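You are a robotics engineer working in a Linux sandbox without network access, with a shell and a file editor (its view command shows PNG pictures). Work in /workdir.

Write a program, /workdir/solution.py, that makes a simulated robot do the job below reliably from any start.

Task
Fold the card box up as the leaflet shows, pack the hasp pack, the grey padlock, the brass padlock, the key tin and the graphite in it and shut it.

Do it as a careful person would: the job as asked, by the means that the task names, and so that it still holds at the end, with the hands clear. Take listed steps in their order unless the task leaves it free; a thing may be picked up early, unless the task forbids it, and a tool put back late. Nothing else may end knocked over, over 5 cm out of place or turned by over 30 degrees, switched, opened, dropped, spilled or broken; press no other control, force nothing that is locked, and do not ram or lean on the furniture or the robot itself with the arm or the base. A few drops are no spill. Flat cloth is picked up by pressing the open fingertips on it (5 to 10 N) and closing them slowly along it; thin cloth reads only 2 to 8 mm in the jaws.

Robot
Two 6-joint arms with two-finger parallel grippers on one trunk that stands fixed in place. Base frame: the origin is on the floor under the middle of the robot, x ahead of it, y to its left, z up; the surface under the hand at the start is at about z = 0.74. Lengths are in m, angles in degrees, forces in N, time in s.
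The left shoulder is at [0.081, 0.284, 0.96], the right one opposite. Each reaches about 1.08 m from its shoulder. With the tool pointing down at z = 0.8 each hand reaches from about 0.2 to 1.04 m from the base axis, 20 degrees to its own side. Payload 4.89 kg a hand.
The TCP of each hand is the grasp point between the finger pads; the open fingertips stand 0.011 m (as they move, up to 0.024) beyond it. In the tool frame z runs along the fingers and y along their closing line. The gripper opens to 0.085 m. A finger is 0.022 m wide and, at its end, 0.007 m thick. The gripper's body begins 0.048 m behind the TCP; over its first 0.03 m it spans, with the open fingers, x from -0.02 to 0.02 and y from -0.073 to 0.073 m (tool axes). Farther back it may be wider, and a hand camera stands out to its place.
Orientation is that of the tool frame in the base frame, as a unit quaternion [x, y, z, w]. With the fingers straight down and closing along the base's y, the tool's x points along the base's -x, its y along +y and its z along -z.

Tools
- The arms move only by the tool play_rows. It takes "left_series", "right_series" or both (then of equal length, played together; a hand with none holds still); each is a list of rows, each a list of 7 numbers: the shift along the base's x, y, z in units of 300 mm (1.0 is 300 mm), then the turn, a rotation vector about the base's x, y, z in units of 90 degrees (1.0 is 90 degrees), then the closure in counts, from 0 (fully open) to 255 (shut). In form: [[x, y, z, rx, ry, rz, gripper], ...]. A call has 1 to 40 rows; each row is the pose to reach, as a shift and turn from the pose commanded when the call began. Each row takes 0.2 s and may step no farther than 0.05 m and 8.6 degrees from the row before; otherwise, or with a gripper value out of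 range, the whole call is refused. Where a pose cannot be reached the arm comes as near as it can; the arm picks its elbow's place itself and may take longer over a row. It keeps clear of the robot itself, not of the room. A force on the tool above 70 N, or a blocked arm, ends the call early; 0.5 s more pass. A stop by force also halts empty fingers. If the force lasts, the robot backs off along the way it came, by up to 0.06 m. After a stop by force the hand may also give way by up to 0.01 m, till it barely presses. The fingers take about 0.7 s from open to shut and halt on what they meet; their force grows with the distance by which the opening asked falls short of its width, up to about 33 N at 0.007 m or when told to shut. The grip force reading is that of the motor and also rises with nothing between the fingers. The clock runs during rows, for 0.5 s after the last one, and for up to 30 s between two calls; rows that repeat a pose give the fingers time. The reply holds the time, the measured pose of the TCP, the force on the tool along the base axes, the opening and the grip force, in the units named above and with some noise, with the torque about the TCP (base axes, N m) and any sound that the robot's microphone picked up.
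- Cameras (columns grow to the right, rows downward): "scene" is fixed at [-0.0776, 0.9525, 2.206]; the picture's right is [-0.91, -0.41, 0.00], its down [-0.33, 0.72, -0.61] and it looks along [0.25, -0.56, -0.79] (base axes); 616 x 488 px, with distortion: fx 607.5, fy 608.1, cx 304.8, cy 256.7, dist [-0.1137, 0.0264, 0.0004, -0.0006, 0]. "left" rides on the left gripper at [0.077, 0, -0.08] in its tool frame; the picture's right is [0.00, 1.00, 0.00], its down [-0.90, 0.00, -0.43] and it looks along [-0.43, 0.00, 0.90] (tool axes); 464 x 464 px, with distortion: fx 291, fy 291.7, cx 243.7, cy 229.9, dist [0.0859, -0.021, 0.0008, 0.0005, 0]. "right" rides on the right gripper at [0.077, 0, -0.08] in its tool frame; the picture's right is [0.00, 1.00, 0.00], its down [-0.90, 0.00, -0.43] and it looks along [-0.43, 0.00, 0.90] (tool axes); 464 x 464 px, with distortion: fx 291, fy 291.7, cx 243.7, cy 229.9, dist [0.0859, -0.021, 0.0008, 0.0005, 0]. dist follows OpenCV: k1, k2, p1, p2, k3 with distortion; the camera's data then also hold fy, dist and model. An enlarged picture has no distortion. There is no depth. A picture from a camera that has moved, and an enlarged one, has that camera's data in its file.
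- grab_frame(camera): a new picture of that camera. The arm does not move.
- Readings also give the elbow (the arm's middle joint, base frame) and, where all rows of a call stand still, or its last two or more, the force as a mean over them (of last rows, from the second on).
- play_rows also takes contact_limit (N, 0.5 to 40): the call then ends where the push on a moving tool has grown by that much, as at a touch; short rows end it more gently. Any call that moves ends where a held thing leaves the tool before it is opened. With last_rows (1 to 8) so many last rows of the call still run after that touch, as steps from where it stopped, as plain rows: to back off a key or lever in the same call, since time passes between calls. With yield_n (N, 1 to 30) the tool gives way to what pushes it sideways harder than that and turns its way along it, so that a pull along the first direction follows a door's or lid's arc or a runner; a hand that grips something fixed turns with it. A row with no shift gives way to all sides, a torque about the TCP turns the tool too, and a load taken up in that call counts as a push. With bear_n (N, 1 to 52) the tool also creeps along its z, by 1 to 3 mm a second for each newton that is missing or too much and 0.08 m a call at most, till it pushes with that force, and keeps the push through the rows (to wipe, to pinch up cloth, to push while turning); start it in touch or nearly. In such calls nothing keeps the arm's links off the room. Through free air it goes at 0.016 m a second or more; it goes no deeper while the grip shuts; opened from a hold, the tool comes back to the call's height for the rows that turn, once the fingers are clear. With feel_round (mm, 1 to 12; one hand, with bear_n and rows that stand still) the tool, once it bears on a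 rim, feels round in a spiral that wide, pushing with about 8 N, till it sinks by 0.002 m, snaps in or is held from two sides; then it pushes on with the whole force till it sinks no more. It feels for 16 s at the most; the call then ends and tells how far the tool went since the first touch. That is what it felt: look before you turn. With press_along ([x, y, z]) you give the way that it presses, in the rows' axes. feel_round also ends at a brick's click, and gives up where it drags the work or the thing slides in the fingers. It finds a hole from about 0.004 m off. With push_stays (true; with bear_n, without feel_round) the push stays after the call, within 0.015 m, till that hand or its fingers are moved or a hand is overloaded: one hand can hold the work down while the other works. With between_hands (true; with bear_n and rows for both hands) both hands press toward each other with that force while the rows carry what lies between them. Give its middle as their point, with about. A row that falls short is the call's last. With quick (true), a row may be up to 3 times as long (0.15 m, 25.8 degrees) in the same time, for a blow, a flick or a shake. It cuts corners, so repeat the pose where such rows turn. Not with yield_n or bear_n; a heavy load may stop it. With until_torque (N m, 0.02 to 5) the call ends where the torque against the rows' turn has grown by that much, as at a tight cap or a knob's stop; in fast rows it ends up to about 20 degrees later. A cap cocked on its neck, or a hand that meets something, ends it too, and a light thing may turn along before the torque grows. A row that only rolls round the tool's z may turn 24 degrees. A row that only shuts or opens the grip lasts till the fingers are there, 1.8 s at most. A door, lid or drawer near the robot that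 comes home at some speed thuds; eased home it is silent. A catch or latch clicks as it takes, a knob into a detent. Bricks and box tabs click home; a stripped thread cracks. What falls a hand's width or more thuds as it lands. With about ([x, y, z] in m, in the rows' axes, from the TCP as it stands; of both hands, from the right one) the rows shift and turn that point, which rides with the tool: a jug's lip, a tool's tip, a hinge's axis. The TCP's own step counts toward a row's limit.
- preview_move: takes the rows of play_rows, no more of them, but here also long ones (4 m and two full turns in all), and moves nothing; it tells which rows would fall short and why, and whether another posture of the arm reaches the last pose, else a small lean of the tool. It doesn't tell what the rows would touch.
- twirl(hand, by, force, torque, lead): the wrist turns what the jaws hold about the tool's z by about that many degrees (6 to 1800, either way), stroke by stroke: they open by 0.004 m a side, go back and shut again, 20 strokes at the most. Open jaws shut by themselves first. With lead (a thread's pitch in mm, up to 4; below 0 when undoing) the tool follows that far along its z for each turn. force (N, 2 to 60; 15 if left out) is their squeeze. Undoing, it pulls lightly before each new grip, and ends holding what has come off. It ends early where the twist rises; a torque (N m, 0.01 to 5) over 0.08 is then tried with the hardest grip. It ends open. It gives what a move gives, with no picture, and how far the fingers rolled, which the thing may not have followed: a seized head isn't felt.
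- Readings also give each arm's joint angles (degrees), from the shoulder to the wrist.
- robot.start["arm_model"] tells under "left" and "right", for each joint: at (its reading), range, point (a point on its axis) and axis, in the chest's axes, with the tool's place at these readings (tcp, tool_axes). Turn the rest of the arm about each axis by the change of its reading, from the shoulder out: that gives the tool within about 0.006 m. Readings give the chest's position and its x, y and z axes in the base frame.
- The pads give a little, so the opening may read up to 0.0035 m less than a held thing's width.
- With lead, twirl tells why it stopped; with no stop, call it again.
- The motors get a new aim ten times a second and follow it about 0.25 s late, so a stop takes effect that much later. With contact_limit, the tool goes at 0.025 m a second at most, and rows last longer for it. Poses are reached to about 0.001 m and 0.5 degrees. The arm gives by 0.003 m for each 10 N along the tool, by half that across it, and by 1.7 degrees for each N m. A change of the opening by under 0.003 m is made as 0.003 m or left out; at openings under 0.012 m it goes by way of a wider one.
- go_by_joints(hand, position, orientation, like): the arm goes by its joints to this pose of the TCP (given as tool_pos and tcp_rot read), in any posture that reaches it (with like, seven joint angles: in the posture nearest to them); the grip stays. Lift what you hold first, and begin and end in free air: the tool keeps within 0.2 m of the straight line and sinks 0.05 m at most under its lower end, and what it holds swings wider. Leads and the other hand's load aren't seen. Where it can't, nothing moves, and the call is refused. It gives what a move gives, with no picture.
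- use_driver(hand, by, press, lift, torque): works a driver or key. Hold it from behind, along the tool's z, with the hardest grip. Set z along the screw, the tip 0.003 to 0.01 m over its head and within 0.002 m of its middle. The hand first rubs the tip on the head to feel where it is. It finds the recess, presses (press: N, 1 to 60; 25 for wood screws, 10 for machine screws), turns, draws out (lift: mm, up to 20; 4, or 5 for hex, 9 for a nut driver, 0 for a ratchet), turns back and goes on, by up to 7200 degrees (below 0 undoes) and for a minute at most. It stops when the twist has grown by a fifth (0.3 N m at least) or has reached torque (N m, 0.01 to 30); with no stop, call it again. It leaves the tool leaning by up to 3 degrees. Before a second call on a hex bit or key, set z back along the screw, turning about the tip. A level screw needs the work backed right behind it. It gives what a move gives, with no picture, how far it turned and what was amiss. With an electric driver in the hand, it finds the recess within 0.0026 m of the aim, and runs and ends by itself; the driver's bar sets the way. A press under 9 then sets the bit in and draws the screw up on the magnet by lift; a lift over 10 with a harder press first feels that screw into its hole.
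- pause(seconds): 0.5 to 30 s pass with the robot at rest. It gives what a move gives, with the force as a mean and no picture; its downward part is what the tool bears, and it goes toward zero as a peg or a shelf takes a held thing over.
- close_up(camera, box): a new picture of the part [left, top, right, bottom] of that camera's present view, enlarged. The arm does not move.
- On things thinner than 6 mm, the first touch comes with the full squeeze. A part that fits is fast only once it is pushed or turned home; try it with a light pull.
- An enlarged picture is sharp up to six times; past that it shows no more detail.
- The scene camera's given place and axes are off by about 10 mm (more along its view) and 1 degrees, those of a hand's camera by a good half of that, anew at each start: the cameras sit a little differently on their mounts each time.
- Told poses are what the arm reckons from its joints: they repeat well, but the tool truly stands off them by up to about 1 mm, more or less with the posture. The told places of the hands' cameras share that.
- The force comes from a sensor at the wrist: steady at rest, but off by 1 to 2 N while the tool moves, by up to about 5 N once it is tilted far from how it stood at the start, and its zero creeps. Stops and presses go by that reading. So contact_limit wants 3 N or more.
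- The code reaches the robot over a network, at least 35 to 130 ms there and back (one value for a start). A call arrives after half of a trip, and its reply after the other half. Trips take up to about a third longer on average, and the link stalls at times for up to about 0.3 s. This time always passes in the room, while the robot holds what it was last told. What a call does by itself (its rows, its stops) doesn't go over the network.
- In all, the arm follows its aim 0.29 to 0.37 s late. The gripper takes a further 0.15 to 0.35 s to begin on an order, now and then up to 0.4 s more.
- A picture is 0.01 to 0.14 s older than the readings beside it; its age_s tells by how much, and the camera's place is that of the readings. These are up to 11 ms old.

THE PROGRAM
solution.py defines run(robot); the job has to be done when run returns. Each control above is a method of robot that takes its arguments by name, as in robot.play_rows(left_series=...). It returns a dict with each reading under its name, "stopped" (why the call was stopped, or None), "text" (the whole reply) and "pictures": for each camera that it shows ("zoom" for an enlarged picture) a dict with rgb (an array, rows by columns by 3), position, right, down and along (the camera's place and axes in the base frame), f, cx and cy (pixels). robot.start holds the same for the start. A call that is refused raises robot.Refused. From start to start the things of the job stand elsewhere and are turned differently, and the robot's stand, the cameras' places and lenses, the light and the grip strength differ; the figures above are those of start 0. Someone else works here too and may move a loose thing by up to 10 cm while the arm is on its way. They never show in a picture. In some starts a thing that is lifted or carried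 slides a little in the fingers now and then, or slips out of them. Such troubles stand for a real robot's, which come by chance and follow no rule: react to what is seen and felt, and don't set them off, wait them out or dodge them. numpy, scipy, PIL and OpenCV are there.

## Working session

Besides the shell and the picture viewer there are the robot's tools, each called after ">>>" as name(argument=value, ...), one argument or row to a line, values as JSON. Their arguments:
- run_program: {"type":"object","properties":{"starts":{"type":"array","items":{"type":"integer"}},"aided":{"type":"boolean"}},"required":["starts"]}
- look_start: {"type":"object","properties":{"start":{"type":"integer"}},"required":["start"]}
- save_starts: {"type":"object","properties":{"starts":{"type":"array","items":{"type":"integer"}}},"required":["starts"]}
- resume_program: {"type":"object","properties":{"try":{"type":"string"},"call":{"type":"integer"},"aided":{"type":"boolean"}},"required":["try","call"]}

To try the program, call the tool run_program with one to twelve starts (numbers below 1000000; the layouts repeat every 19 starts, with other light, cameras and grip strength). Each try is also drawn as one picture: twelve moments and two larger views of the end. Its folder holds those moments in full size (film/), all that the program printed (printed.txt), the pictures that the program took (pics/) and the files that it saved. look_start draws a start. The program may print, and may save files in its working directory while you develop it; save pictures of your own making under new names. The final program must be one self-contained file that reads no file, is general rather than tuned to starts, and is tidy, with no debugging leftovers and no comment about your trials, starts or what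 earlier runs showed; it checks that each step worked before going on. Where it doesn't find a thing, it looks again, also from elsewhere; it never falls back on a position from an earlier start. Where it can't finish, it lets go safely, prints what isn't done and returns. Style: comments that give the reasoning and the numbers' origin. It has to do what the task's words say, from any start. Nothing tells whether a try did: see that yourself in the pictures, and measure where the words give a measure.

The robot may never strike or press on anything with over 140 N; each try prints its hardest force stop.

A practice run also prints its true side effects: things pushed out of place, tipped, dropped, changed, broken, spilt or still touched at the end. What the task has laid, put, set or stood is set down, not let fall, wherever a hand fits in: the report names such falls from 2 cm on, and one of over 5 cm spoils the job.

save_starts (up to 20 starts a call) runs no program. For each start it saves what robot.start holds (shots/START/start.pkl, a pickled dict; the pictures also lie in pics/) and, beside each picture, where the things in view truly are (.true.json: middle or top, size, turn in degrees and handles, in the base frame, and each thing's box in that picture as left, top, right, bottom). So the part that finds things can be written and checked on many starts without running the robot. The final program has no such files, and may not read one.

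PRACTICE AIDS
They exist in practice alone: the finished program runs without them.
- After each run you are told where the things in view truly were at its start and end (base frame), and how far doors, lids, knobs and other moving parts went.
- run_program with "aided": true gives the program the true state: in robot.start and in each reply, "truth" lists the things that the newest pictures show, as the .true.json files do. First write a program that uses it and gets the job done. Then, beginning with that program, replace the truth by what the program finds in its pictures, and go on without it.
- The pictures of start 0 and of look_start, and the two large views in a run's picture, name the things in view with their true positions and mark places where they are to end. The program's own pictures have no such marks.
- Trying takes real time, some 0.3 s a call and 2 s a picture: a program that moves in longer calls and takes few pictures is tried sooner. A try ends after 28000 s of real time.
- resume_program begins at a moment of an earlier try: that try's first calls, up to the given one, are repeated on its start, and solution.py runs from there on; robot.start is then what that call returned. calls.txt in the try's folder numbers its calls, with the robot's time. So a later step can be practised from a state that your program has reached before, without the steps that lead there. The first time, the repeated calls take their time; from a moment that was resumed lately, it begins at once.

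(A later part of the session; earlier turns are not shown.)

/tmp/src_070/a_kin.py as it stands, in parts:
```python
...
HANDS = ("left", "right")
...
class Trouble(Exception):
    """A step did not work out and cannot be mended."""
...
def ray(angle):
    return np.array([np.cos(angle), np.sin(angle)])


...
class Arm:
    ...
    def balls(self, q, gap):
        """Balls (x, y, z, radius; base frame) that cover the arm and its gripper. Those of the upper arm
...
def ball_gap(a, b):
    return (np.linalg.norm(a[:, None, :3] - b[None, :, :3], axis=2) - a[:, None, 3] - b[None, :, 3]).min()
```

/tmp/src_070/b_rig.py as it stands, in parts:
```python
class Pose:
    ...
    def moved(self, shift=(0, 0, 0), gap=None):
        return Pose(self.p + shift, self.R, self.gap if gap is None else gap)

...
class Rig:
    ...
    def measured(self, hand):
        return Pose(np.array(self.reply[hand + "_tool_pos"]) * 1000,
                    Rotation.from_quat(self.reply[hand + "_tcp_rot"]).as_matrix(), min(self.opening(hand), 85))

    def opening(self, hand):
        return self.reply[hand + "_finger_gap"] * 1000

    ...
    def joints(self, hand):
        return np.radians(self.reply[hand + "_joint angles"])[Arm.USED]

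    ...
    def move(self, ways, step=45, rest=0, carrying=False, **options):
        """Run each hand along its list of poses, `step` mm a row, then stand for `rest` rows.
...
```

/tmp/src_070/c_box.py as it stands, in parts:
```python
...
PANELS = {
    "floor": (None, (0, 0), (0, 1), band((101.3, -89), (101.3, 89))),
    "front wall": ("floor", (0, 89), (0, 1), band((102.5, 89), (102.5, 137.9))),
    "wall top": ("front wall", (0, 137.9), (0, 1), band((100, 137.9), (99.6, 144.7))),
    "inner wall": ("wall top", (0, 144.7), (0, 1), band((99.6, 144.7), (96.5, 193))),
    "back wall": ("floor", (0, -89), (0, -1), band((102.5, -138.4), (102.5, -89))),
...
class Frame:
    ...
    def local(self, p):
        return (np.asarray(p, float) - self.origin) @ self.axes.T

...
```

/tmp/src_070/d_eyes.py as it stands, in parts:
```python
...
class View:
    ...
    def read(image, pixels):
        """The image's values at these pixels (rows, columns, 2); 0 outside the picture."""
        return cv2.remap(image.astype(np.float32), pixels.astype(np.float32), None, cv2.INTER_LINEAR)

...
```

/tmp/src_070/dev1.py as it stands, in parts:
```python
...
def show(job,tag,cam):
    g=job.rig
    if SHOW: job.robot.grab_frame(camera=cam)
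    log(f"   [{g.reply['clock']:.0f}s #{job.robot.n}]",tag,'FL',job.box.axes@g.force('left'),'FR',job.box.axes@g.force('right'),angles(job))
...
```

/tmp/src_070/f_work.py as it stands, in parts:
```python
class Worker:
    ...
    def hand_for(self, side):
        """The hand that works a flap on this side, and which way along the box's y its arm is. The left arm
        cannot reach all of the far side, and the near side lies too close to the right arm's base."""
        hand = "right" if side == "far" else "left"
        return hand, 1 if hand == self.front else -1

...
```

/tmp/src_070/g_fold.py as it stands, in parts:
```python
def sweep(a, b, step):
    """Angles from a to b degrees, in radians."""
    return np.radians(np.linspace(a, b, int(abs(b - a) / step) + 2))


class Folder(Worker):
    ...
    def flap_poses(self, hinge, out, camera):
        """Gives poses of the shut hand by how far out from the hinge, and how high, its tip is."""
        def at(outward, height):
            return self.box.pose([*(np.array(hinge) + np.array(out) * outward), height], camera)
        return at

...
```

View /workdir/v/o.png

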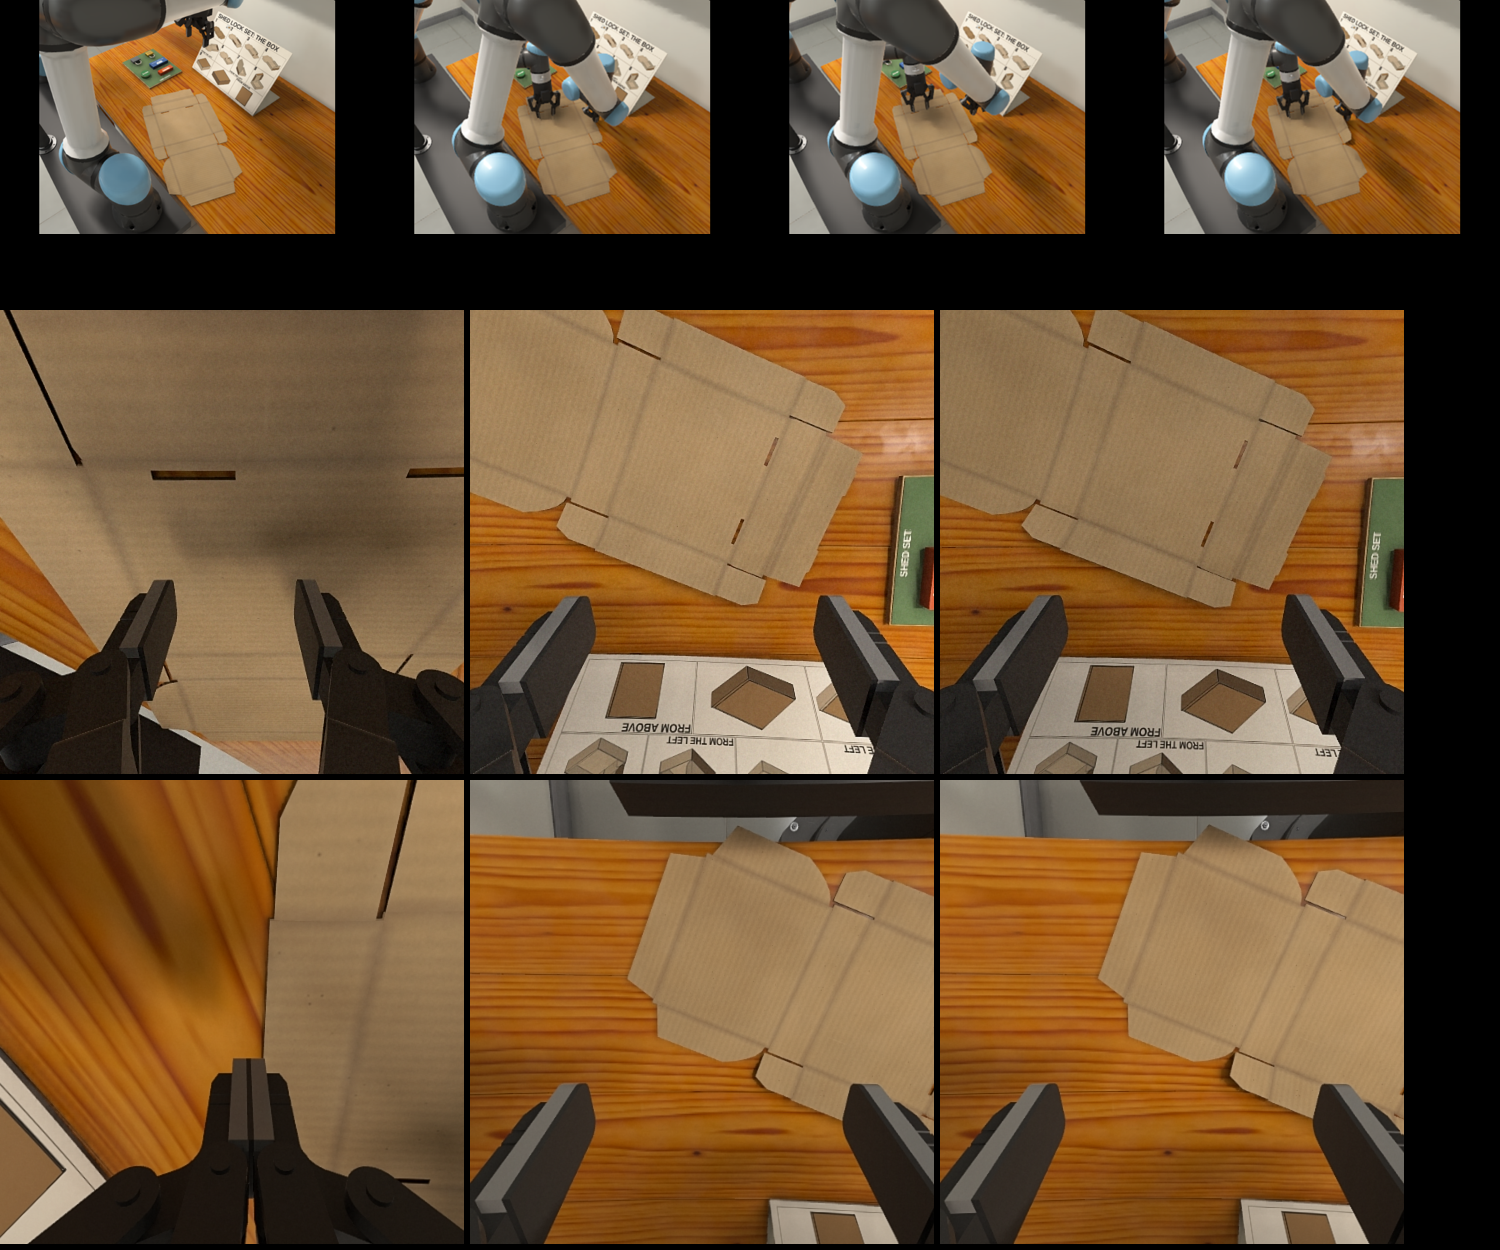

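```bash
cd /workdir && cat tools/build.py && cat src/hook_trace.py && python3 tools/build.py show last=2 && grep -c . solution.py
```

```text
"""build.py [final] [show] [keep] [last=N] [resume=RUN:STEP] [hook=file]"""
import sys,pickle,glob,base64,zlib
o=dict((a.split('=')+[1])[:2] for a in sys.argv[1:])
src=''.join(open(f).read() for f in sorted(glob.glob('/workdir/src/[a-i]_*.py')))
if 'final' in o:
    src=''.join(l for l in src.splitlines(True) if not l.rstrip().endswith('# dev'))
else:
    src+=open('/workdir/src/dev1.py').read(); state=None
    if 'resume' in o:
        r,k=o['resume'].split(':'); b=open(f'/workdir/runs/{r}/state{k}.pkl','rb').read()
        state=base64.b64encode(zlib.compress(b)).decode(); print('resume',r,'call',pickle.loads(b)['call'])
    src+=f"SHOW={'show' in o}\nKEEP={'keep' in o}\nLAST={int(o.get('last',99))}\nSTATE={state!r}\n"
    if 'hook' in o: src+=open(o['hook']).read()
compile(src,'s','exec')
open('/workdir/solution.py','w').write(src); print(len(src.splitlines()),'lines')
def HOOK(job,k):
    go=job.rig.go
    def traced(ways,**o):
        h=job.front
        if list(ways)==[h] and job.rig.aim[h].tip[2]<TABLE+90 and len(ways[h])<12:
            for i,p in enumerate(ways[h]):
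                go({h:[p]},**{**o,'rest':o.get('rest',0) if i==len(ways[h])-1 else 0})
                job.show(f"gap {job.rig.opening(h):.0f} tip {job.box.local(job.rig.measured(h).tip)[1:]}",h)
        else: go(ways,**o)
    job.rig.go=traced
    job.repeat=lambda act,done,tries=1: Worker.repeat(job,act,done,1)
1944 lines
1682
```

>>> run_program(
  starts=[696],
  aided=true,
)

```text
start 696: the program ran to its end; ended at 144 s after 72 calls; force stops 0; side effects: none; picture: runs/071_start696/film.png
truly, at the start (base frame, m): card box middle [0.408, -0.21, 0.741], turned 158.0 degrees; hasp pack middle [0.555, 0.17, 0.76], turned -180.0 degrees; card box inside top [0.407, -0.212, 0.743], turned 158.0 degrees; grey padlock middle [0.477, 0.255, 0.76], turned -180.0 degrees; brass padlock middle [0.565, 0.258, 0.759], turned -180.0 degrees; key tin middle [0.452, 0.136, 0.76], turned -180.0 degrees; graphite middle [0.548, 0.1, 0.76], turned -180.0 degrees; card box left front ear middle [0.567, -0.15, 0.741], turned to -0.0 degrees (shut 90.0, open 0.0); box leaflet middle [0.769, -0.163, 0.873], turned -92.0 degrees; card box wall top middle [0.46, -0.079, 0.741], turned to -0.0 degrees (shut 90.0, open 0.0); card box front wall middle [0.45, -0.105, 0.741], turned to -0.0 degrees (shut 90.0, open 0.0); card box inner wall middle [0.47, -0.053, 0.741], turned to -0.0 degrees (shut 90.0, open 0.0); card box left side middle [0.525, -0.257, 0.741], turned to 0.0 degrees (shut 90.0, open 0.0); shed set board middle [0.517, 0.182, 0.745], turned -180.0 degrees; card box right front ear middle [0.333, -0.057, 0.741], turned to -0.0 degrees (shut 90.0, open 0.0); card box left back ear middle [0.483, -0.362, 0.741], turned to 0.0 degrees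 (shut 90.0, open 0.0)
truly, at the end (base frame, m): card box middle [0.502, -0.16, 0.742], turned 180.0 degrees; hasp pack middle [0.555, 0.17, 0.76], turned -180.0 degrees; card box inside top [0.502, -0.161, 0.743], turned 180.0 degrees; grey padlock middle [0.477, 0.255, 0.76], turned -180.0 degrees; brass padlock middle [0.565, 0.258, 0.759], turned -180.0 degrees; key tin middle [0.452, 0.136, 0.76], turned -180.0 degrees; graphite middle [0.548, 0.1, 0.76], turned -180.0 degrees; card box left side middle [0.605, -0.16, 0.766], turned to 87.0 degrees (shut 90.0, open 0.0); card box left front ear middle [0.613, -0.046, 0.766], turned to -13.2 degrees (shut 90.0, open 0.0); box leaflet middle [0.769, -0.163, 0.873], turned -92.0 degrees; card box left lid wing middle [0.617, -0.386, 0.742], turned to 0.0 degrees (shut 90.0, open 0.0); card box lid middle [0.501, -0.382, 0.742], turned to -0.0 degrees (shut 90.0, open 0.0); card box left back ear middle [0.611, -0.273, 0.766], turned to -13.3 degrees (shut 90.0, open 0.0); card box lid flap middle [0.5, -0.486, 0.742], turned to 0.0 degrees (shut 90.0, open 0.0); card box front wall middle [0.503, -0.046, 0.742], turned to 0.0 degrees (shut 90.0, open 0.0); card box right side middle [0.399, -0.159, 0.766], turned to 85.8 degrees (shut 90.0, open 0.0)
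truly, parts that move: card box left front ear turns from 90 (shut) to 0 (open) degrees: -0 at the start, -27.9 to -0 on the way, -13.2 at the end; card box wall top turns from 90 (shut) to 0 (open) degrees: -0 at the start, -0 to -0 on the way, -0 at the end; card box front wall turns from 90 (shut) to 0 (open) degrees: -0 at the start, -0 to -0 on the way, 0 at the end; card box inner wall turns from 90 (shut) to 0 (open) degrees: -0 at the start, -0 to -0 on the way, -0 at the end; card box left side turns from 90 (shut) to 0 (open) degrees: 0 at the start, 0 to 146.5 on the way, 87 at the end; card box right front ear turns from 90 (shut) to 0 (open) degrees: -0 at the start, -23.6 to 0.1 on the way, -10.3 at the end; card box left back ear turns from 90 (shut) to 0 (open) degrees: 0 at the start, -27.9 to 0 on the way, -13.3 at the end; card box back wall turns from 90 (shut) to 0 (open) degrees: -0 at the start, -0 to 0.2 on the way, 0 at the end
```

```bash
cd /workdir && cat runs/071_start696/log.txt | cut -c1-200 | head -70; cat runs/071_start696/printed.txt
```

```text
== 0 find the blank #0 0s real 0
   survey 990 0.98 8 [ 3.   1.2  2.1  0.3 -0.1 -0.3] [-1.7 -1.3 15.5  0.3 -0.2  0.2]
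   [22s #16] true at [0.2 0.2] -0.1 
== 1 fold the sides up #16 22s real 19
   side room {'far': np.float64(95.2203526766287), 'near': np.float64(68.47705867046756)}
   glance -5456.0 [  -758.  -7399. -21299.]
   hold [-7.1 -0.3 44.9] [-35.9  49.8   5.1]
   table -0.1 [-2.3  0.9  4.6]
   push 15.2 41.5 slid -1.0 [15.3 -0.7 -0.5]
   [46s #28] pried FL [-7.5 -0.7 44.1] FR [ 7.4 -3.1 10.4] ls=75
   [63s #32] peak FL [-7.8 -0.8 44.6] FR [11.8 -0.6  5.8] ls=146 lbe=-28 lfe=-28
   STOP stopped in row 3 (left hand): the held thing left the tool; the commanded pose is now the measured one
   look [(np.int64(168), np.float64(0.87))] {'far side': 87}
   [74s #38] true at [ 0.2 -0.4] -0.3 ls=87 lfe=-13 lbe=-13
   goal (array([ 500., -160.]), 90, 'far', array([92.9, 50.3])) lack 0 0 77 -> 0
   glance -9104.0 [ -2979. -14975. -31958.]
   look [(np.int64(244), np.float64(1.0))] {}
   [94s #49] true at [ 0.1 -0.6] 0.0 
   glance -8407.0 [ -943. -8245. -8334.]
   hold [-1.6  0.8 43.3] [ 37.  -50.    4.2]
   table -1.0 [-0.2  0.5  1.4]
   push 12.4 41.5 slid -0.9 [-13.1  -0.4   5.5]
   push 15.7 39.4 slid -1.6 [-16.4   1.9   6.3]
   [116s #62] pried FL [-8.3  4.5 12.4] FR [-0.3  1.  44.6] rs=74
   [133s #66] peak FL [-11.3   1.    5.2] FR [ 0.9  0.4 44. ] rs=144 rfe=-24 rbe=-24
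   STOP stopped in row 3 (right hand): the held thing left the tool; the commanded pose is now the measured one
   look [(np.int64(216), np.float64(0.93))] {'near side': 86}
   [144s #72] true at [ 0.1 -0.4] 0.0 rs=86
DONE 144.1 149
```

```bash
cd /workdir && python3 - <<'E'
import glob,re,collections
import numpy as np
rows=collections.defaultdict(list)
for f in sorted(glob.glob('runs/0[56][0-9]_*/log.txt')):
    if int(f[5:8])<54: continue
    step=None; L=open(f).read().splitlines(); tab=None; pushes=[]
    for i,l in enumerate(L):
        if l.startswith('=='): step=' '.join(l.split()[2:5])
        if l.strip().startswith('table'): tab=float(l.split()[1]); pushes=[]
        if l.strip().startswith('push '): pushes.append(float(l.split()[1]))
        m=re.search(r'pried FL \[(.*?)\] FR \[(.*?)\]',l)
        if m:
            a,b=[np.array(x.split(),float) for x in m.groups()]
            w=a if a[2]<b[2] else b
            nxt=next((x for x in L[i+1:i+14] if 'look' in x),'')
            ang=re.search(r'\{(.*)\}',nxt)
            rows[step].append((round(float(np.linalg.norm(w)),1),w.tolist(),tab,pushes,ang and ang.group(1),f[5:-8]))
for s,r in rows.items():
    r.sort(key=lambda x:x[0]); print(s,len(r),'median',r[len(r)//2][0],'max',r[-1][0],'table range',min(x[2] for x in r),max(x[2] for x in r))
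    for x in r[:5]: print('    ',x)
    bad=[x for x in r if x[4] and any(int(v)<50 for v in re.findall(r': (-?\d+)',x[4].split(',')[0]))]
    for x in bad: print('  BAD',x)
E
for d in runs/070_*; do echo $d $(grep -c pause $d/calls.txt) $(tail -1 $d/calls.txt); done
```

```text
fold the sides 73 median 13.3 max 16.2 table range -1.0 0.0
     (0.7, [0.5, -0.2, 0.5], -1.0, [10.4, 12.1, 12.1], "'far side': 4", '069_start441')
     (5.8, [4.6, -0.5, 3.5], -0.4, [16.0], "'far side': 88", '069_start441')
     (10.5, [6.6, -0.3, 8.1], -1.0, [16.4], "'far side': 87", '069_start401')
     (10.7, [6.6, -1.2, 8.3], -0.2, [16.6], "'far side': 86", '054_start15')
     (11.1, [6.5, -1.3, 8.9], -0.4, [16.3], "'far side': 87", '054_start4')
  BAD (0.7, [0.5, -0.2, 0.5], -1.0, [10.4, 12.1, 12.1], "'far side': 4", '069_start441')
lock the front 36 median 8.8 max 11.1 table range -1.0 -0.2
     (3.6, [-0.0, 2.7, 2.4], -0.2, [22.7], "'front wall': 90", '054_start18')
     (7.6, [-1.0, 3.8, 6.5], -1.0, [19.8, 22.8], "'front wall': 48", '054_start14')
     (8.1, [-0.5, 4.6, 6.6], -0.8, [23.0], "'front wall': 89", '062_start244')
     (8.1, [-1.2, 4.5, 6.6], -0.7, [21.8], "'front wall': 91", '069_start512')
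     (8.2, [-0.7, 4.7, 6.7], -0.6, [19.7, 23.0], "'front wall': 89", '054_start1')
  BAD (7.6, [-1.0, 3.8, 6.5], -1.0, [19.8, 22.8], "'front wall': 48", '054_start14')
  BAD (9.0, [-0.9, 4.5, 7.8], -0.9, [21.4], "'front wall': 0", '062_start161')
lift the tuck 35 median 15.1 max 17.3 table range -1.0 0.5
     (12.9, [-2.6, -6.9, 10.6], -1.0, [18.9], "'tuck': 62", '054_start3')
     (13.3, [-2.6, -7.2, 10.9], -0.6, [15.2], "'tuck': 62", '069_start401')
     (13.5, [-1.6, -7.6, 11.0], -1.0, [17.6], "'tuck': 65", '062_start316')
     (13.6, [-1.8, -6.7, 11.7], 0.2, [16.5], "'tuck': 62", '062_start264')
     (13.9, [-2.1, -7.3, 11.7], 0.5, [16.3], "'tuck': 65", '069_start381')
fold the wings 75 median 12.9 max 17.3 table range -1.0 0.6
     (0.2, [-0.0, -0.1, 0.2], -1.0, [16.2], "'near wing': -1, 'back wall': 5", '062_start181')
     (0.4, [0.0, 0.0, -0.4], -1.0, [14.1], "'near wing': 5, 'back wall': 5", '062_start181')
     (0.5, [-0.2, -0.4, -0.3], -1.0, [14.4], "'near wing': 7, 'back wall': 7", '054_start4')
     (0.5, [0.2, 0.3, -0.3], -1.0, [12.3, 16.8], "'near wing': 5, 'back wall': 2", '062_start264')
     (0.6, [0.4, 0.2, -0.4], -1.0, [13.9, 16.9], "'near wing': -2, 'back wall': 4", '062_start244')
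  BAD (0.2, [-0.0, -0.1, 0.2], -1.0, [16.2], "'near wing': -1, 'back wall': 5", '062_start181')
  BAD (0.4, [0.0, 0.0, -0.4], -1.0, [14.1], "'near wing': 5, 'back wall': 5", '062_start181')
  BAD (0.5, [-0.2, -0.4, -0.3], -1.0, [14.4], "'near wing': 7, 'back wall': 7", '054_start4')
  BAD (0.5, [0.2, 0.3, -0.3], -1.0, [12.3, 16.8], "'near wing': 5, 'back wall': 2", '062_start264')
  BAD (0.6, [0.4, 0.2, -0.4], -1.0, [13.9, 16.9], "'near wing': -2, 'back wall': 4", '062_start244')
runs/070_start608 7 400 837.6 s grab_frame
runs/070_start632 7 380 785.0 s grab_frame
runs/070_start653 7 371 795.3 s grab_frame
runs/070_start676 7 374 805.9 s grab_frame
runs/070_start696 9 440 919.9 s grab_frame
runs/070_start718 7 391 831.2 s grab_frame
runs/070_start739 7 360 753.8 s grab_frame
runs/070_start755 7 401 848.7 s grab_frame
runs/070_start776 7 412 851.8 s grab_frame
runs/070_start788 7 387 809.8 s grab_frame
runs/070_start804 7 392 812.1 s grab_frame
runs/070_start827 7 388 785.9 s grab_frame
```

```bash
cd /workdir && python3 - <<'E'
import glob,re,collections
import numpy as np
R=[]
for f in sorted(glob.glob('runs/0[567][0-9]_*/log.txt')):
    if int(f[5:8])<54: continue
    step=None; L=open(f).read().splitlines()
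    for i,l in enumerate(L):
        if l.startswith('=='): step=' '.join(l.split()[2:5])
        if l.strip().startswith('table'):
            tz=float(re.search(r'\[(.*)\]',l).group(1).split()[2]); pushes=[]; hold=next(x for x in L[i::-1] if 'hold' in x)
        if l.strip().startswith('push '): pushes.append((float(l.split()[1]),float(l.split()[4]),float(re.search(r'\[(.*)\]',l).group(1).split()[2])))
        m=re.search(r'pried FL \[(.*?)\] FR \[(.*?)\]',l)
        if m:
            a,b=[np.array(x.split(),float) for x in m.groups()]
            w=a if a[2]<b[2] else b
            R.append((step,'L' if a[2]<b[2] else 'R',tz,pushes,round(float(np.linalg.norm(w)),1),f[5:-8]))
for key in sorted({r[:2] for r in R}):
    r=[x for x in R if x[:2]==key]; tz=np.array([x[2] for x in r])
    print(key,len(r),'table force pctl',np.percentile(tz,[0,25,50,75,100]).round(1),'not felt',int((tz<1).sum()),'slips',sum(x[4]<2 for x in r))
print()
for x in R:
    if x[2]<1 or x[4]<2: print('SLIP' if x[4]<2 else '    ',x)
E
```

```text
('fold the sides', 'L') 37 table force pctl [-1.   1.5  1.9  2.4  4.2] not felt 6 slips 0
('fold the sides', 'R') 38 table force pctl [-0.3  1.5  2.4  3.4  5.1] not felt 2 slips 1
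('fold the wings', 'L') 40 table force pctl [-0.5  0.8  2.2  2.7  5.2] not felt 11 slips 5
('fold the wings', 'R') 35 table force pctl [0.1 1.6 2.4 3.4 7. ] not felt 3 slips 0
('lift the tuck', 'L') 3 table force pctl [1.6 2.1 2.6 2.7 2.8] not felt 0 slips 0
('lift the tuck', 'R') 32 table force pctl [0.7 2.  2.7 3.7 6.7] not felt 2 slips 0
('lock the front', 'L') 33 table force pctl [-0.3  1.7  2.2  2.8  4.4] not felt 2 slips 0
('lock the front', 'R') 3 table force pctl [0.  0.4 0.9 1.8 2.6] not felt 2 slips 0

     ('lock the front', 'R', -0.0, [(19.8, -3.5, 0.6), (22.8, -4.2, 0.3)], 7.6, '054_start14')
     ('fold the wings', 'L', 0.8, [(15.3, -1.0, 2.9)], 12.9, '054_start15')
     ('fold the sides', 'L', -1.0, [(12.8, -0.7, 4.2), (16.4, -1.8, 5.0)], 13.4, '054_start2')
     ('fold the wings', 'L', 0.1, [(15.8, -0.5, 3.9)], 6.9, '054_start2')
     ('lift the tuck', 'R', 0.7, [(18.9, -0.2, 0.0)], 12.9, '054_start3')
SLIP ('fold the wings', 'L', 0.2, [(14.4, -0.1, 2.5)], 0.5, '054_start4')
     ('fold the sides', 'L', 0.8, [(15.4, -0.9, 5.7)], 14.3, '062_start114')
     ('fold the sides', 'R', -0.3, [(13.9, -2.4, 1.0), (15.7, -2.8, 0.4)], 12.1, '062_start114')
     ('fold the wings', 'R', 0.8, [(15.1, -1.3, -0.6)], 13.4, '062_start114')
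     ('fold the wings', 'R', 0.5, [(17.3, -1.2, 0.0)], 14.3, '062_start138')
     ('fold the sides', 'L', 0.8, [(16.4, -0.3, 5.4)], 15.3, '062_start181')
     ('lock the front', 'L', 0.1, [(20.9, -2.9, 5.9), (21.0, -3.1, 5.7), (24.1, -3.8, 6.4)], 9.1, '062_start181')
SLIP ('fold the wings', 'L', 0.7, [(16.2, 0.2, 2.5)], 0.2, '062_start181')
SLIP ('fold the wings', 'L', 1.5, [(14.1, 0.7, 3.2)], 0.4, '062_start181')
     ('fold the wings', 'L', 0.5, [(15.0, 1.0, 1.6)], 5.9, '062_start181')
     ('fold the wings', 'L', -0.2, [(15.1, -0.4, 3.7)], 12.7, '062_start201')
     ('lock the front', 'R', 0.9, [(21.6, -3.5, 0.2)], 9.2, '062_start223')
     ('fold the wings', 'R', 0.1, [(16.2, -1.0, -0.6)], 12.4, '062_start223')
     ('fold the sides', 'L', -0.1, [(13.5, -0.5, 2.5), (15.9, -1.4, 2.2)], 11.7, '062_start244')
SLIP ('fold the wings', 'L', -0.5, [(13.9, -0.6, 0.9), (16.9, -1.0, 1.9)], 0.6, '062_start244')
     ('fold the wings', 'L', 0.1, [(13.9, -0.7, 2.9), (16.0, -1.0, 3.3)], 11.7, '062_start244')
SLIP ('fold the wings', 'L', 1.6, [(12.3, -0.0, 3.4), (16.8, -0.5, 3.4)], 0.5, '062_start264')
     ('fold the sides', 'L', -0.3, [(16.5, -0.1, 3.6)], 13.5, '062_start272')
     ('fold the wings', 'L', 0.8, [(17.2, 0.5, 1.6)], 12.1, '062_start316')
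     ('lift the tuck', 'R', 0.9, [(19.7, -0.1, 2.1)], 15.5, '062_start338')
     ('fold the sides', 'R', 0.5, [(16.4, -1.1, -0.8)], 10.5, '069_start401')
     ('lock the front', 'L', -0.3, [(22.4, -2.7, 4.3)], 8.6, '069_start421')
     ('fold the wings', 'L', 0.8, [(14.1, -1.0, 3.2)], 12.6, '069_start421')
SLIP ('fold the sides', 'R', 1.2, [(10.4, -2.6, -0.3), (12.1, -5.7, -0.6), (12.1, -8.2, 0.1)], 0.7, '069_start441')
     ('fold the wings', 'L', 0.8, [(16.9, 0.0, 2.4)], 5.4, '069_start512')
     ('fold the sides', 'L', 0.8, [(12.8, -1.0, 6.1), (16.0, -1.9, 7.0)], 14.3, '069_start522')
```

```bash
cd /workdir && cat > solution.py <<'E'
def run(robot):
    s = robot.start
    print({k: s[k] for k in s if k.endswith("contact_force") or k.endswith("tool_pos")})
    for cam in ("right", "left"):
        for t in robot.grab_frame(camera=cam).get("truth") or []:
            if "side" in t["name"] and "now" in t:
                print(cam, t["name"], t["now"])
E
```

```text
(no output)
```

>>> resume_program(
  try="070_start696",
  call=47,
  aided=true,
)

```text
start 696: the program ran to its end; ended at 94 s after 2 calls; force stops 0; side effects: kit box is still touched; kit box left side is still touched; picture: runs/072_start696/film.png
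truly, at the start (base frame, m): card box middle [0.408, -0.21, 0.741], turned 158.0 degrees; hasp pack middle [0.555, 0.17, 0.76], turned -180.0 degrees; card box inside top [0.407, -0.212, 0.743], turned 158.0 degrees; grey padlock middle [0.477, 0.255, 0.76], turned -180.0 degrees; brass padlock middle [0.565, 0.258, 0.759], turned -180.0 degrees; key tin middle [0.452, 0.136, 0.76], turned -180.0 degrees; graphite middle [0.548, 0.1, 0.76], turned -180.0 degrees; card box left front ear middle [0.567, -0.15, 0.741], turned to -0.0 degrees (shut 90.0, open 0.0); box leaflet middle [0.769, -0.163, 0.873], turned -92.0 degrees; card box wall top middle [0.46, -0.079, 0.741], turned to -0.0 degrees (shut 90.0, open 0.0); card box front wall middle [0.45, -0.105, 0.741], turned to -0.0 degrees (shut 90.0, open 0.0); card box inner wall middle [0.47, -0.053, 0.741], turned to -0.0 degrees (shut 90.0, open 0.0); card box left side middle [0.525, -0.257, 0.741], turned to 0.0 degrees (shut 90.0, open 0.0); shed set board middle [0.517, 0.182, 0.745], turned -180.0 degrees; card box right front ear middle [0.333, -0.057, 0.741], turned to -0.0 degrees (shut 90.0, open 0.0); card box left back ear middle [0.483, -0.362, 0.741], turned to 0.0 degrees (shut 90.0, open 0.0)
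truly, at the end (base frame, m): card box middle [0.407, -0.211, 0.741], turned 158.0 degrees; card box inside top [0.407, -0.212, 0.743], turned 158.0 degrees; key tin middle [0.452, 0.136, 0.76], turned -180.0 degrees; card box left side middle [0.508, -0.251, 0.765], turned to 72.4 degrees (shut 90.0, open 0.0); card box front wall middle [0.45, -0.105, 0.741], turned to 0.0 degrees (shut 90.0, open 0.0); card box left back ear middle [0.466, -0.356, 0.765], turned to -0.0 degrees (shut 90.0, open 0.0); card box wall top middle [0.46, -0.079, 0.742], turned to -0.0 degrees (shut 90.0, open 0.0); card box right side middle [0.29, -0.164, 0.741], turned to 0.0 degrees (shut 90.0, open 0.0); card box right front ear middle [0.333, -0.057, 0.742], turned to 0.0 degrees (shut 90.0, open 0.0); card box inner wall middle [0.471, -0.054, 0.742], turned to -0.0 degrees (shut 90.0, open 0.0); card box left front ear middle [0.551, -0.145, 0.765], turned to -0.0 degrees (shut 90.0, open 0.0); card box back wall middle [0.365, -0.316, 0.741], turned to 0.0 degrees (shut 90.0, open 0.0); card box right back ear middle [0.248, -0.269, 0.741], turned to 0.0 degrees (shut 90.0, open 0.0); card box left lid wing middle [0.431, -0.463, 0.741], turned to -0.0 degrees (shut 90.0, open 0.0); card box lid middle [0.324, -0.417, 0.741], turned to -0.0 degrees (shut 90.0, open 0.0); box leaflet middle [0.769, -0.163, 0.873], turned -92.0 degrees
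truly, parts that move: card box left front ear turns from 90 (shut) to 0 (open) degrees: -0 at the start, -0 to -0 on the way, -0 at the end; card box wall top turns from 90 (shut) to 0 (open) degrees: -0 at the start, -0 to -0 on the way, -0 at the end; card box front wall turns from 90 (shut) to 0 (open) degrees: -0 at the start, -0 to -0 on the way, 0 at the end; card box inner wall turns from 90 (shut) to 0 (open) degrees: -0 at the start, -0 to -0 on the way, -0 at the end; card box left side turns from 90 (shut) to 0 (open) degrees: 0 at the start, 0 to 72.4 on the way, 72.4 at the end; card box right front ear turns from 90 (shut) to 0 (open) degrees: -0 at the start, -0 to -0 on the way, 0 at the end; card box left back ear turns from 90 (shut) to 0 (open) degrees: 0 at the start, 0 to 0 on the way, -0 at the end; card box back wall turns from 90 (shut) to 0 (open) degrees: -0 at the start, -0 to -0 on the way, 0 at the end
{'left_tool_pos': [0.3945, -0.1448, 0.7634], 'left_contact_force': [-5.6, 4.1, 44.2], 'right_tool_pos': [0.5058, -0.2874, 0.8059], 'right_contact_force': [10.3, -8.3, 19.6]}
right card box left side 72.4
right card box right side 0.0
left card box left side 72.4
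left card box right side 0.0
```

>>> resume_program(
  try="070_start696",
  call=49,
  aided=true,
)

```text
start 696: the program ran to its end; ended at 98 s after 2 calls; force stops 1, the hardest at 70 N; side effects: none; picture: runs/073_start696/film.png
truly, at the start (base frame, m): card box middle [0.408, -0.21, 0.741], turned 158.0 degrees; hasp pack middle [0.555, 0.17, 0.76], turned -180.0 degrees; card box inside top [0.407, -0.212, 0.743], turned 158.0 degrees; grey padlock middle [0.477, 0.255, 0.76], turned -180.0 degrees; brass padlock middle [0.565, 0.258, 0.759], turned -180.0 degrees; key tin middle [0.452, 0.136, 0.76], turned -180.0 degrees; graphite middle [0.548, 0.1, 0.76], turned -180.0 degrees; card box left front ear middle [0.567, -0.15, 0.741], turned to -0.0 degrees (shut 90.0, open 0.0); box leaflet middle [0.769, -0.163, 0.873], turned -92.0 degrees; card box wall top middle [0.46, -0.079, 0.741], turned to -0.0 degrees (shut 90.0, open 0.0); card box front wall middle [0.45, -0.105, 0.741], turned to -0.0 degrees (shut 90.0, open 0.0); card box inner wall middle [0.47, -0.053, 0.741], turned to -0.0 degrees (shut 90.0, open 0.0); card box left side middle [0.525, -0.257, 0.741], turned to 0.0 degrees (shut 90.0, open 0.0); shed set board middle [0.517, 0.182, 0.745], turned -180.0 degrees; card box right front ear middle [0.333, -0.057, 0.741], turned to -0.0 degrees (shut 90.0, open 0.0); card box left back ear middle [0.483, -0.362, 0.741], turned to 0.0 degrees (shut 90.0, open 0.0)
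truly, at the end (base frame, m): card box middle [0.408, -0.211, 0.741], turned 158.0 degrees; hasp pack middle [0.555, 0.17, 0.76], turned -180.0 degrees; card box inside top [0.408, -0.212, 0.743], turned 158.0 degrees; key tin middle [0.452, 0.136, 0.76], turned -180.0 degrees; card box left side middle [0.522, -0.256, 0.755], turned to 34.1 degrees (shut 90.0, open 0.0); card box front wall middle [0.451, -0.105, 0.742], turned to 0.2 degrees (shut 90.0, open 0.0); card box left back ear middle [0.479, -0.361, 0.755], turned to -0.0 degrees (shut 90.0, open 0.0); card box wall top middle [0.461, -0.079, 0.742], turned to -0.0 degrees (shut 90.0, open 0.0); card box right side middle [0.291, -0.164, 0.742], turned to 1.0 degrees (shut 90.0, open 0.0); card box right front ear middle [0.334, -0.057, 0.742], turned to 0.2 degrees (shut 90.0, open 0.0); card box inner wall middle [0.471, -0.054, 0.742], turned to -0.0 degrees (shut 90.0, open 0.0); card box left front ear middle [0.564, -0.149, 0.755], turned to -0.0 degrees (shut 90.0, open 0.0); card box back wall middle [0.366, -0.316, 0.742], turned to 0.0 degrees (shut 90.0, open 0.0); card box right back ear middle [0.249, -0.269, 0.742], turned to -0.0 degrees (shut 90.0, open 0.0); card box left lid wing middle [0.432, -0.463, 0.742], turned to -0.0 degrees (shut 90.0, open 0.0); card box lid middle [0.326, -0.417, 0.742], turned to -0.1 degrees (shut 90.0, open 0.0)
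truly, parts that move: card box left front ear turns from 90 (shut) to 0 (open) degrees: -0 at the start, -0 to -0 on the way, -0 at the end; card box wall top turns from 90 (shut) to 0 (open) degrees: -0 at the start, -0 to -0 on the way, -0 at the end; card box front wall turns from 90 (shut) to 0 (open) degrees: -0 at the start, -0 to 0.2 on the way, 0.2 at the end; card box inner wall turns from 90 (shut) to 0 (open) degrees: -0 at the start, -0 to -0 on the way, -0 at the end; card box left side turns from 90 (shut) to 0 (open) degrees: 0 at the start, 0 to 72.2 on the way, 34.1 at the end; card box right front ear turns from 90 (shut) to 0 (open) degrees: -0 at the start, -0 to 0.2 on the way, 0.2 at the end; card box left back ear turns from 90 (shut) to 0 (open) degrees: 0 at the start, 0 to 0 on the way, -0 at the end; card box right side turns from 90 (shut) to 0 (open) degrees: 0 at the start, 0 to 1 on the way, 1 at the end
{'left_tool_pos': [0.3956, -0.1436, 0.7666], 'left_contact_force': [0.1, 0.1, -1.3], 'right_tool_pos': [0.5211, -0.2926, 0.8036], 'right_contact_force': [0.0, 0.3, 0.4]}
right card box left side 34.1
right card box right side 1.0
left card box left side 34.1
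left card box right side 1.0
```

>>> resume_program(
  try="070_start696",
  call=27,
  aided=true,
)

```text
start 696: the program ran to its end; ended at 46 s after 2 calls; force stops 0; side effects: kit box is still touched; picture: runs/074_start696/film.png
truly, at the start (base frame, m): card box middle [0.408, -0.21, 0.741], turned 158.0 degrees; hasp pack middle [0.555, 0.17, 0.76], turned -180.0 degrees; card box inside top [0.407, -0.212, 0.743], turned 158.0 degrees; grey padlock middle [0.477, 0.255, 0.76], turned -180.0 degrees; brass padlock middle [0.565, 0.258, 0.759], turned -180.0 degrees; key tin middle [0.452, 0.136, 0.76], turned -180.0 degrees; graphite middle [0.548, 0.1, 0.76], turned -180.0 degrees; card box left front ear middle [0.567, -0.15, 0.741], turned to -0.0 degrees (shut 90.0, open 0.0); box leaflet middle [0.769, -0.163, 0.873], turned -92.0 degrees; card box wall top middle [0.46, -0.079, 0.741], turned to -0.0 degrees (shut 90.0, open 0.0); card box front wall middle [0.45, -0.105, 0.741], turned to -0.0 degrees (shut 90.0, open 0.0); card box inner wall middle [0.47, -0.053, 0.741], turned to -0.0 degrees (shut 90.0, open 0.0); card box left side middle [0.525, -0.257, 0.741], turned to 0.0 degrees (shut 90.0, open 0.0); shed set board middle [0.517, 0.182, 0.745], turned -180.0 degrees; card box right front ear middle [0.333, -0.057, 0.741], turned to -0.0 degrees (shut 90.0, open 0.0); card box left back ear middle [0.483, -0.362, 0.741], turned to 0.0 degrees (shut 90.0, open 0.0)
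truly, at the end (base frame, m): card box middle [0.407, -0.211, 0.741], turned 158.0 degrees; card box inside top [0.407, -0.212, 0.743], turned 158.0 degrees; key tin middle [0.452, 0.136, 0.76], turned -180.0 degrees; card box left side middle [0.524, -0.257, 0.746], turned to 11.6 degrees (shut 90.0, open 0.0); card box front wall middle [0.45, -0.105, 0.741], turned to 0.0 degrees (shut 90.0, open 0.0); card box wall top middle [0.46, -0.079, 0.742], turned to -0.0 degrees (shut 90.0, open 0.0); card box left back ear middle [0.482, -0.362, 0.746], turned to 0.0 degrees (shut 90.0, open 0.0); card box right side middle [0.29, -0.164, 0.741], turned to 0.0 degrees (shut 90.0, open 0.0); card box right front ear middle [0.333, -0.057, 0.742], turned to 0.0 degrees (shut 90.0, open 0.0); card box inner wall middle [0.47, -0.054, 0.742], turned to -0.0 degrees (shut 90.0, open 0.0); card box back wall middle [0.365, -0.316, 0.741], turned to 0.0 degrees (shut 90.0, open 0.0); card box left front ear middle [0.567, -0.15, 0.746], turned to 0.0 degrees (shut 90.0, open 0.0); card box right back ear middle [0.249, -0.269, 0.741], turned to 0.0 degrees (shut 90.0, open 0.0); card box left lid wing middle [0.432, -0.463, 0.742], turned to -0.0 degrees (shut 90.0, open 0.0); card box lid middle [0.325, -0.417, 0.742], turned to -0.0 degrees (shut 90.0, open 0.0); box leaflet middle [0.769, -0.163, 0.873], turned -92.0 degrees
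truly, parts that move: card box left front ear turns from 90 (shut) to 0 (open) degrees: -0 at the start, -0 to -0 on the way, 0 at the end; card box wall top turns from 90 (shut) to 0 (open) degrees: -0 at the start, -0 to -0 on the way, -0 at the end; card box front wall turns from 90 (shut) to 0 (open) degrees: -0 at the start, -0 to -0 on the way, 0 at the end; card box inner wall turns from 90 (shut) to 0 (open) degrees: -0 at the start, -0 to -0 on the way, -0 at the end; card box left side turns from 90 (shut) to 0 (open) degrees: 0 at the start, 0 to 11.6 on the way, 11.6 at the end; card box right front ear turns from 90 (shut) to 0 (open) degrees: -0 at the start, -0 to -0 on the way, 0 at the end; card box left back ear turns from 90 (shut) to 0 (open) degrees: 0 at the start, 0 to 0 on the way, 0 at the end; card box back wall turns from 90 (shut) to 0 (open) degrees: -0 at the start, -0 to -0 on the way, 0 at the end
{'left_tool_pos': [0.3947, -0.1454, 0.7633], 'left_contact_force': [-5.7, 2.4, 45.5], 'right_tool_pos': [0.5015, -0.2853, 0.8064], 'right_contact_force': [0.2, 0.1, 0.0]}
right card box left side 11.6
right card box right side 0.0
left card box left side 11.6
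left card box right side 0.0
```

```bash
cd /workdir && cat > /tmp/hook_cr.py <<'E'
def HOOK(job,k):
    rig=job.rig; hand,d=job.hand_for('far')
    _,hinge,out,outline=PANELS['far side']; length=np.max(np.subtract(outline,hinge)@out)
    at=job.flap_poses(hinge+35*d*np.abs(out)[::-1],out,(0,d))
    rig.aim[hand]=rig.aim[hand].moved(gap=0)
    job.show('begin %s'%job.box.local(rig.measured(hand).tip),hand)
    for a in sweep(30,80,5):
        s=rig.move({hand:[at(*(length*ray(a)+(13.5,-15)))]},step=12)
        job.show('a %.0f tip %s L %s %s'%(np.degrees(a),job.box.local(rig.measured(hand).tip),job.box.local(rig.measured('left').tip),s),hand)
        if s: break
    raise Trouble('end')
E
python3 tools/build.py show resume=071_start696:1 hook=/tmp/hook_cr.py
```

```text
resume 071_start696 call 16
1955 lines
```

>>> resume_program(
  try="070_start696",
  call=48,
  aided=true,
)

```text
start 696: the program ran to its end; ended at 121 s after 30 calls; force stops 1, the hardest at 70 N; side effects: none; picture: runs/075_start696/film.png
truly, at the start (base frame, m): card box middle [0.408, -0.21, 0.741], turned 158.0 degrees; hasp pack middle [0.555, 0.17, 0.76], turned -180.0 degrees; card box inside top [0.407, -0.212, 0.743], turned 158.0 degrees; grey padlock middle [0.477, 0.255, 0.76], turned -180.0 degrees; brass padlock middle [0.565, 0.258, 0.759], turned -180.0 degrees; key tin middle [0.452, 0.136, 0.76], turned -180.0 degrees; graphite middle [0.548, 0.1, 0.76], turned -180.0 degrees; card box left front ear middle [0.567, -0.15, 0.741], turned to -0.0 degrees (shut 90.0, open 0.0); box leaflet middle [0.769, -0.163, 0.873], turned -92.0 degrees; card box wall top middle [0.46, -0.079, 0.741], turned to -0.0 degrees (shut 90.0, open 0.0);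 card box front wall middle [0.45, -0.105, 0.741], turned to -0.0 degrees (shut 90.0, open 0.0); card box inner wall middle [0.47, -0.053, 0.741], turned to -0.0 degrees (shut 90.0, open 0.0); card box left side middle [0.525, -0.257, 0.741], turned to 0.0 degrees (shut 90.0, open 0.0); shed set board middle [0.517, 0.182, 0.745], turned -180.0 degrees; card box right front ear middle [0.333, -0.057, 0.741], turned to -0.0 degrees (shut 90.0, open 0.0); card box left back ear middle [0.483, -0.362, 0.741], turned to 0.0 degrees (shut 90.0, open 0.0)
truly, at the end (base frame, m): card box middle [0.39, -0.201, 0.742], turned 159.0 degrees; hasp pack middle [0.555, 0.17, 0.76], turned -180.0 degrees; card box inside top [0.389, -0.202, 0.743], turned 159.0 degrees; grey padlock middle [0.477, 0.255, 0.76], turned -180.0 degrees; key tin middle [0.452, 0.136, 0.76], turned -180.0 degrees; graphite middle [0.548, 0.1, 0.76], turned -180.0 degrees; card box left side middle [0.504, -0.244, 0.755], turned to 33.9 degrees (shut 90.0, open 0.0); card box front wall middle [0.43, -0.094, 0.742], turned to 0.0 degrees (shut 90.0, open 0.0); card box left back ear middle [0.464, -0.35, 0.755], turned to -0.2 degrees (shut 90.0, open 0.0); card box wall top middle [0.44, -0.068, 0.742], turned to 0.2 degrees (shut 90.0, open 0.0); card box inner wall middle [0.45, -0.043, 0.742], turned to 0.2 degrees (shut 90.0, open 0.0); card box left front ear middle [0.545, -0.136, 0.755], turned to -0.3 degrees (shut 90.0, open 0.0); card box right front ear middle [0.313, -0.049, 0.742], turned to 0.2 degrees (shut 90.0, open 0.0); card box right side middle [0.272, -0.156, 0.742], turned to 0.9 degrees (shut 90.0, open 0.0); card box back wall middle [0.35, -0.307, 0.742], turned to 0.1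 degrees (shut 90.0, open 0.0); card box left lid wing middle [0.419, -0.453, 0.742], turned to 0.0 degrees (shut 90.0, open 0.0)
truly, parts that move: card box left front ear turns from 90 (shut) to 0 (open) degrees: -0 at the start, -0.3 to -0 on the way, -0.3 at the end; card box wall top turns from 90 (shut) to 0 (open) degrees: -0 at the start, -0 to 0.2 on the way, 0.2 at the end; card box front wall turns from 90 (shut) to 0 (open) degrees: -0 at the start, -0 to 0.2 on the way, 0 at the end; card box inner wall turns from 90 (shut) to 0 (open) degrees: -0 at the start, -0 to 0.2 on the way, 0.2 at the end; card box left side turns from 90 (shut) to 0 (open) degrees: 0 at the start, 0 to 72.2 on the way, 33.9 at the end; card box right front ear turns from 90 (shut) to 0 (open) degrees: -0 at the start, -0 to 0.2 on the way, 0.2 at the end; card box left back ear turns from 90 (shut) to 0 (open) degrees: 0 at the start, -0.2 to 0 on the way, -0.2 at the end; card box right side turns from 90 (shut) to 0 (open) degrees: 0 at the start, 0 to 1 on the way, 0.9 at the end
```

```bash
cd /workdir && cut -c1-220 runs/075_start696/log.txt | head -20
```

```text
== 1 fold the sides up #17 96s real 1
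   [96s #18] begin [135.4 -35.1  39.3] FL [-0.7  1.9  5.8] FR [0.1 0.1 0.4] ls=34
   [98s #20] a 30 tip [157.1 -34.7  10.2] L [-35.7  50.8   5.8] None FL [-1.1  1.4  6. ] FR [-0.1  0.3  1.1] ls=17
   [99s #22] a 35 tip [155.5 -34.2  13.9] L [-35.6  50.8   5.8] None FL [-0.5  1.7  5.3] FR [0.8 0.1 0.7] ls=22
   [100s #24] a 39 tip [153.  -34.5  16.4] L [-35.6  50.7   5.8] None FL [-0.9  1.9  5.4] FR [0.2 0.4 0.3] ls=24
   [101s #26] a 44 tip [150.9 -34.7  19.7] L [-35.7  50.7   5.8] None FL [-0.8  1.7  5.5] FR [1.3 1.  0.2] ls=29
   [102s #28] a 48 tip [148.7 -35.1  22.7] L [-35.7  50.6   5.8] None FL [-0.7  1.8  5.3] FR [ 3.7 -0.1  1.5] ls=33
   [103s #30] a 53 tip [146.1 -35.1  26.1] L [-35.7  50.6   5.8] None FL [-0.6  1.6  5.4] FR [ 4.5 -0.3  2.1] ls=38
   [104s #32] a 57 tip [143.8 -35.6  27.7] L [-35.9  50.5   5.8] None FL [-1.1  1.8  5.5] FR [ 5.1 -0.9  2.6] ls=41
   [105s #34] a 62 tip [140.9 -35.3  30.2] L [-36.   50.5   5.8] None FL [-1.8  1.8  5.6] FR [ 6.7 -1.5  4.4] ls=45
   [106s #36] a 66 tip [137.2 -35.2  33.4] L [-36.1  50.5   5.8] None FL [-2.   1.8  5.6] FR [ 7.  -1.6  4.8] ls=50
   [107s #38] a 71 tip [134.7 -35.4  34.8] L [-36.3  50.6   5.7] None FL [-2.3  1.8  6. ] FR [ 8.7 -1.9  7.7] ls=53
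   [108s #40] a 75 tip [131.1 -35.3  37.1] L [-36.3  50.6   5.8] None FL [-2.3  1.9  5.6] FR [ 9.2 -3.1  9.2] ls=58
   [109s #42] a 80 tip [127.7 -35.5  38.8] L [-36.3  50.6   5.8] None FL [-2.6  1.8  5.9] FR [ 9.1 -2.8 10.4] ls=62
FAILED Traceback (most recent call last):
  File "solution.py", line 1932, in run
    HOOK(job,k)
    ~~~~^^^^^^^
  File "solution.py", line 1955, in HOOK
    raise Trouble('end')
```

```bash
cd /workdir && cat > /tmp/hook_cr.py <<'E'
def HOOK(job,k):
    rig=job.rig; hand,d=job.hand_for('far')
    _,hinge,out,outline=PANELS['far side']; length=np.max(np.subtract(outline,hinge)@out)
    at=job.flap_poses(hinge+35*d*np.abs(out)[::-1],out,(0,d))
    rig.aim[hand]=rig.aim[hand].moved(gap=0)
    def tell(s):
        b={h:rig.arms[h].balls(rig.joints(h),rig.opening(h)) for h in HANDS}
        job.show('tip %s L %s gap %.1f arms %.0f ML %s %s'%(job.box.local(rig.measured(hand).tip),job.box.local(rig.measured('left').tip),rig.opening('left'),ball_gap(*b.values()),rig.reply['left_moment'],s),hand)
    tell('')
    now=job.box.local(rig.measured(hand).tip); p=[(now[0]-101.3,now[2]),(length*.6,length-4),(length+8,length-6),(length+12,8)]
    for a,b,n in zip(p,p[1:],(4,5,2)):
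        for t in np.arange(1,n+1)/n:
            s=rig.move({hand:[at(*(np.array(a)*(1-t)+np.array(b)*t))]},step=12); tell(s)
    raise Trouble('end')
E
python3 tools/build.py show resume=071_start696:1 hook=/tmp/hook_cr.py
```

```text
resume 071_start696 call 16
1958 lines
```

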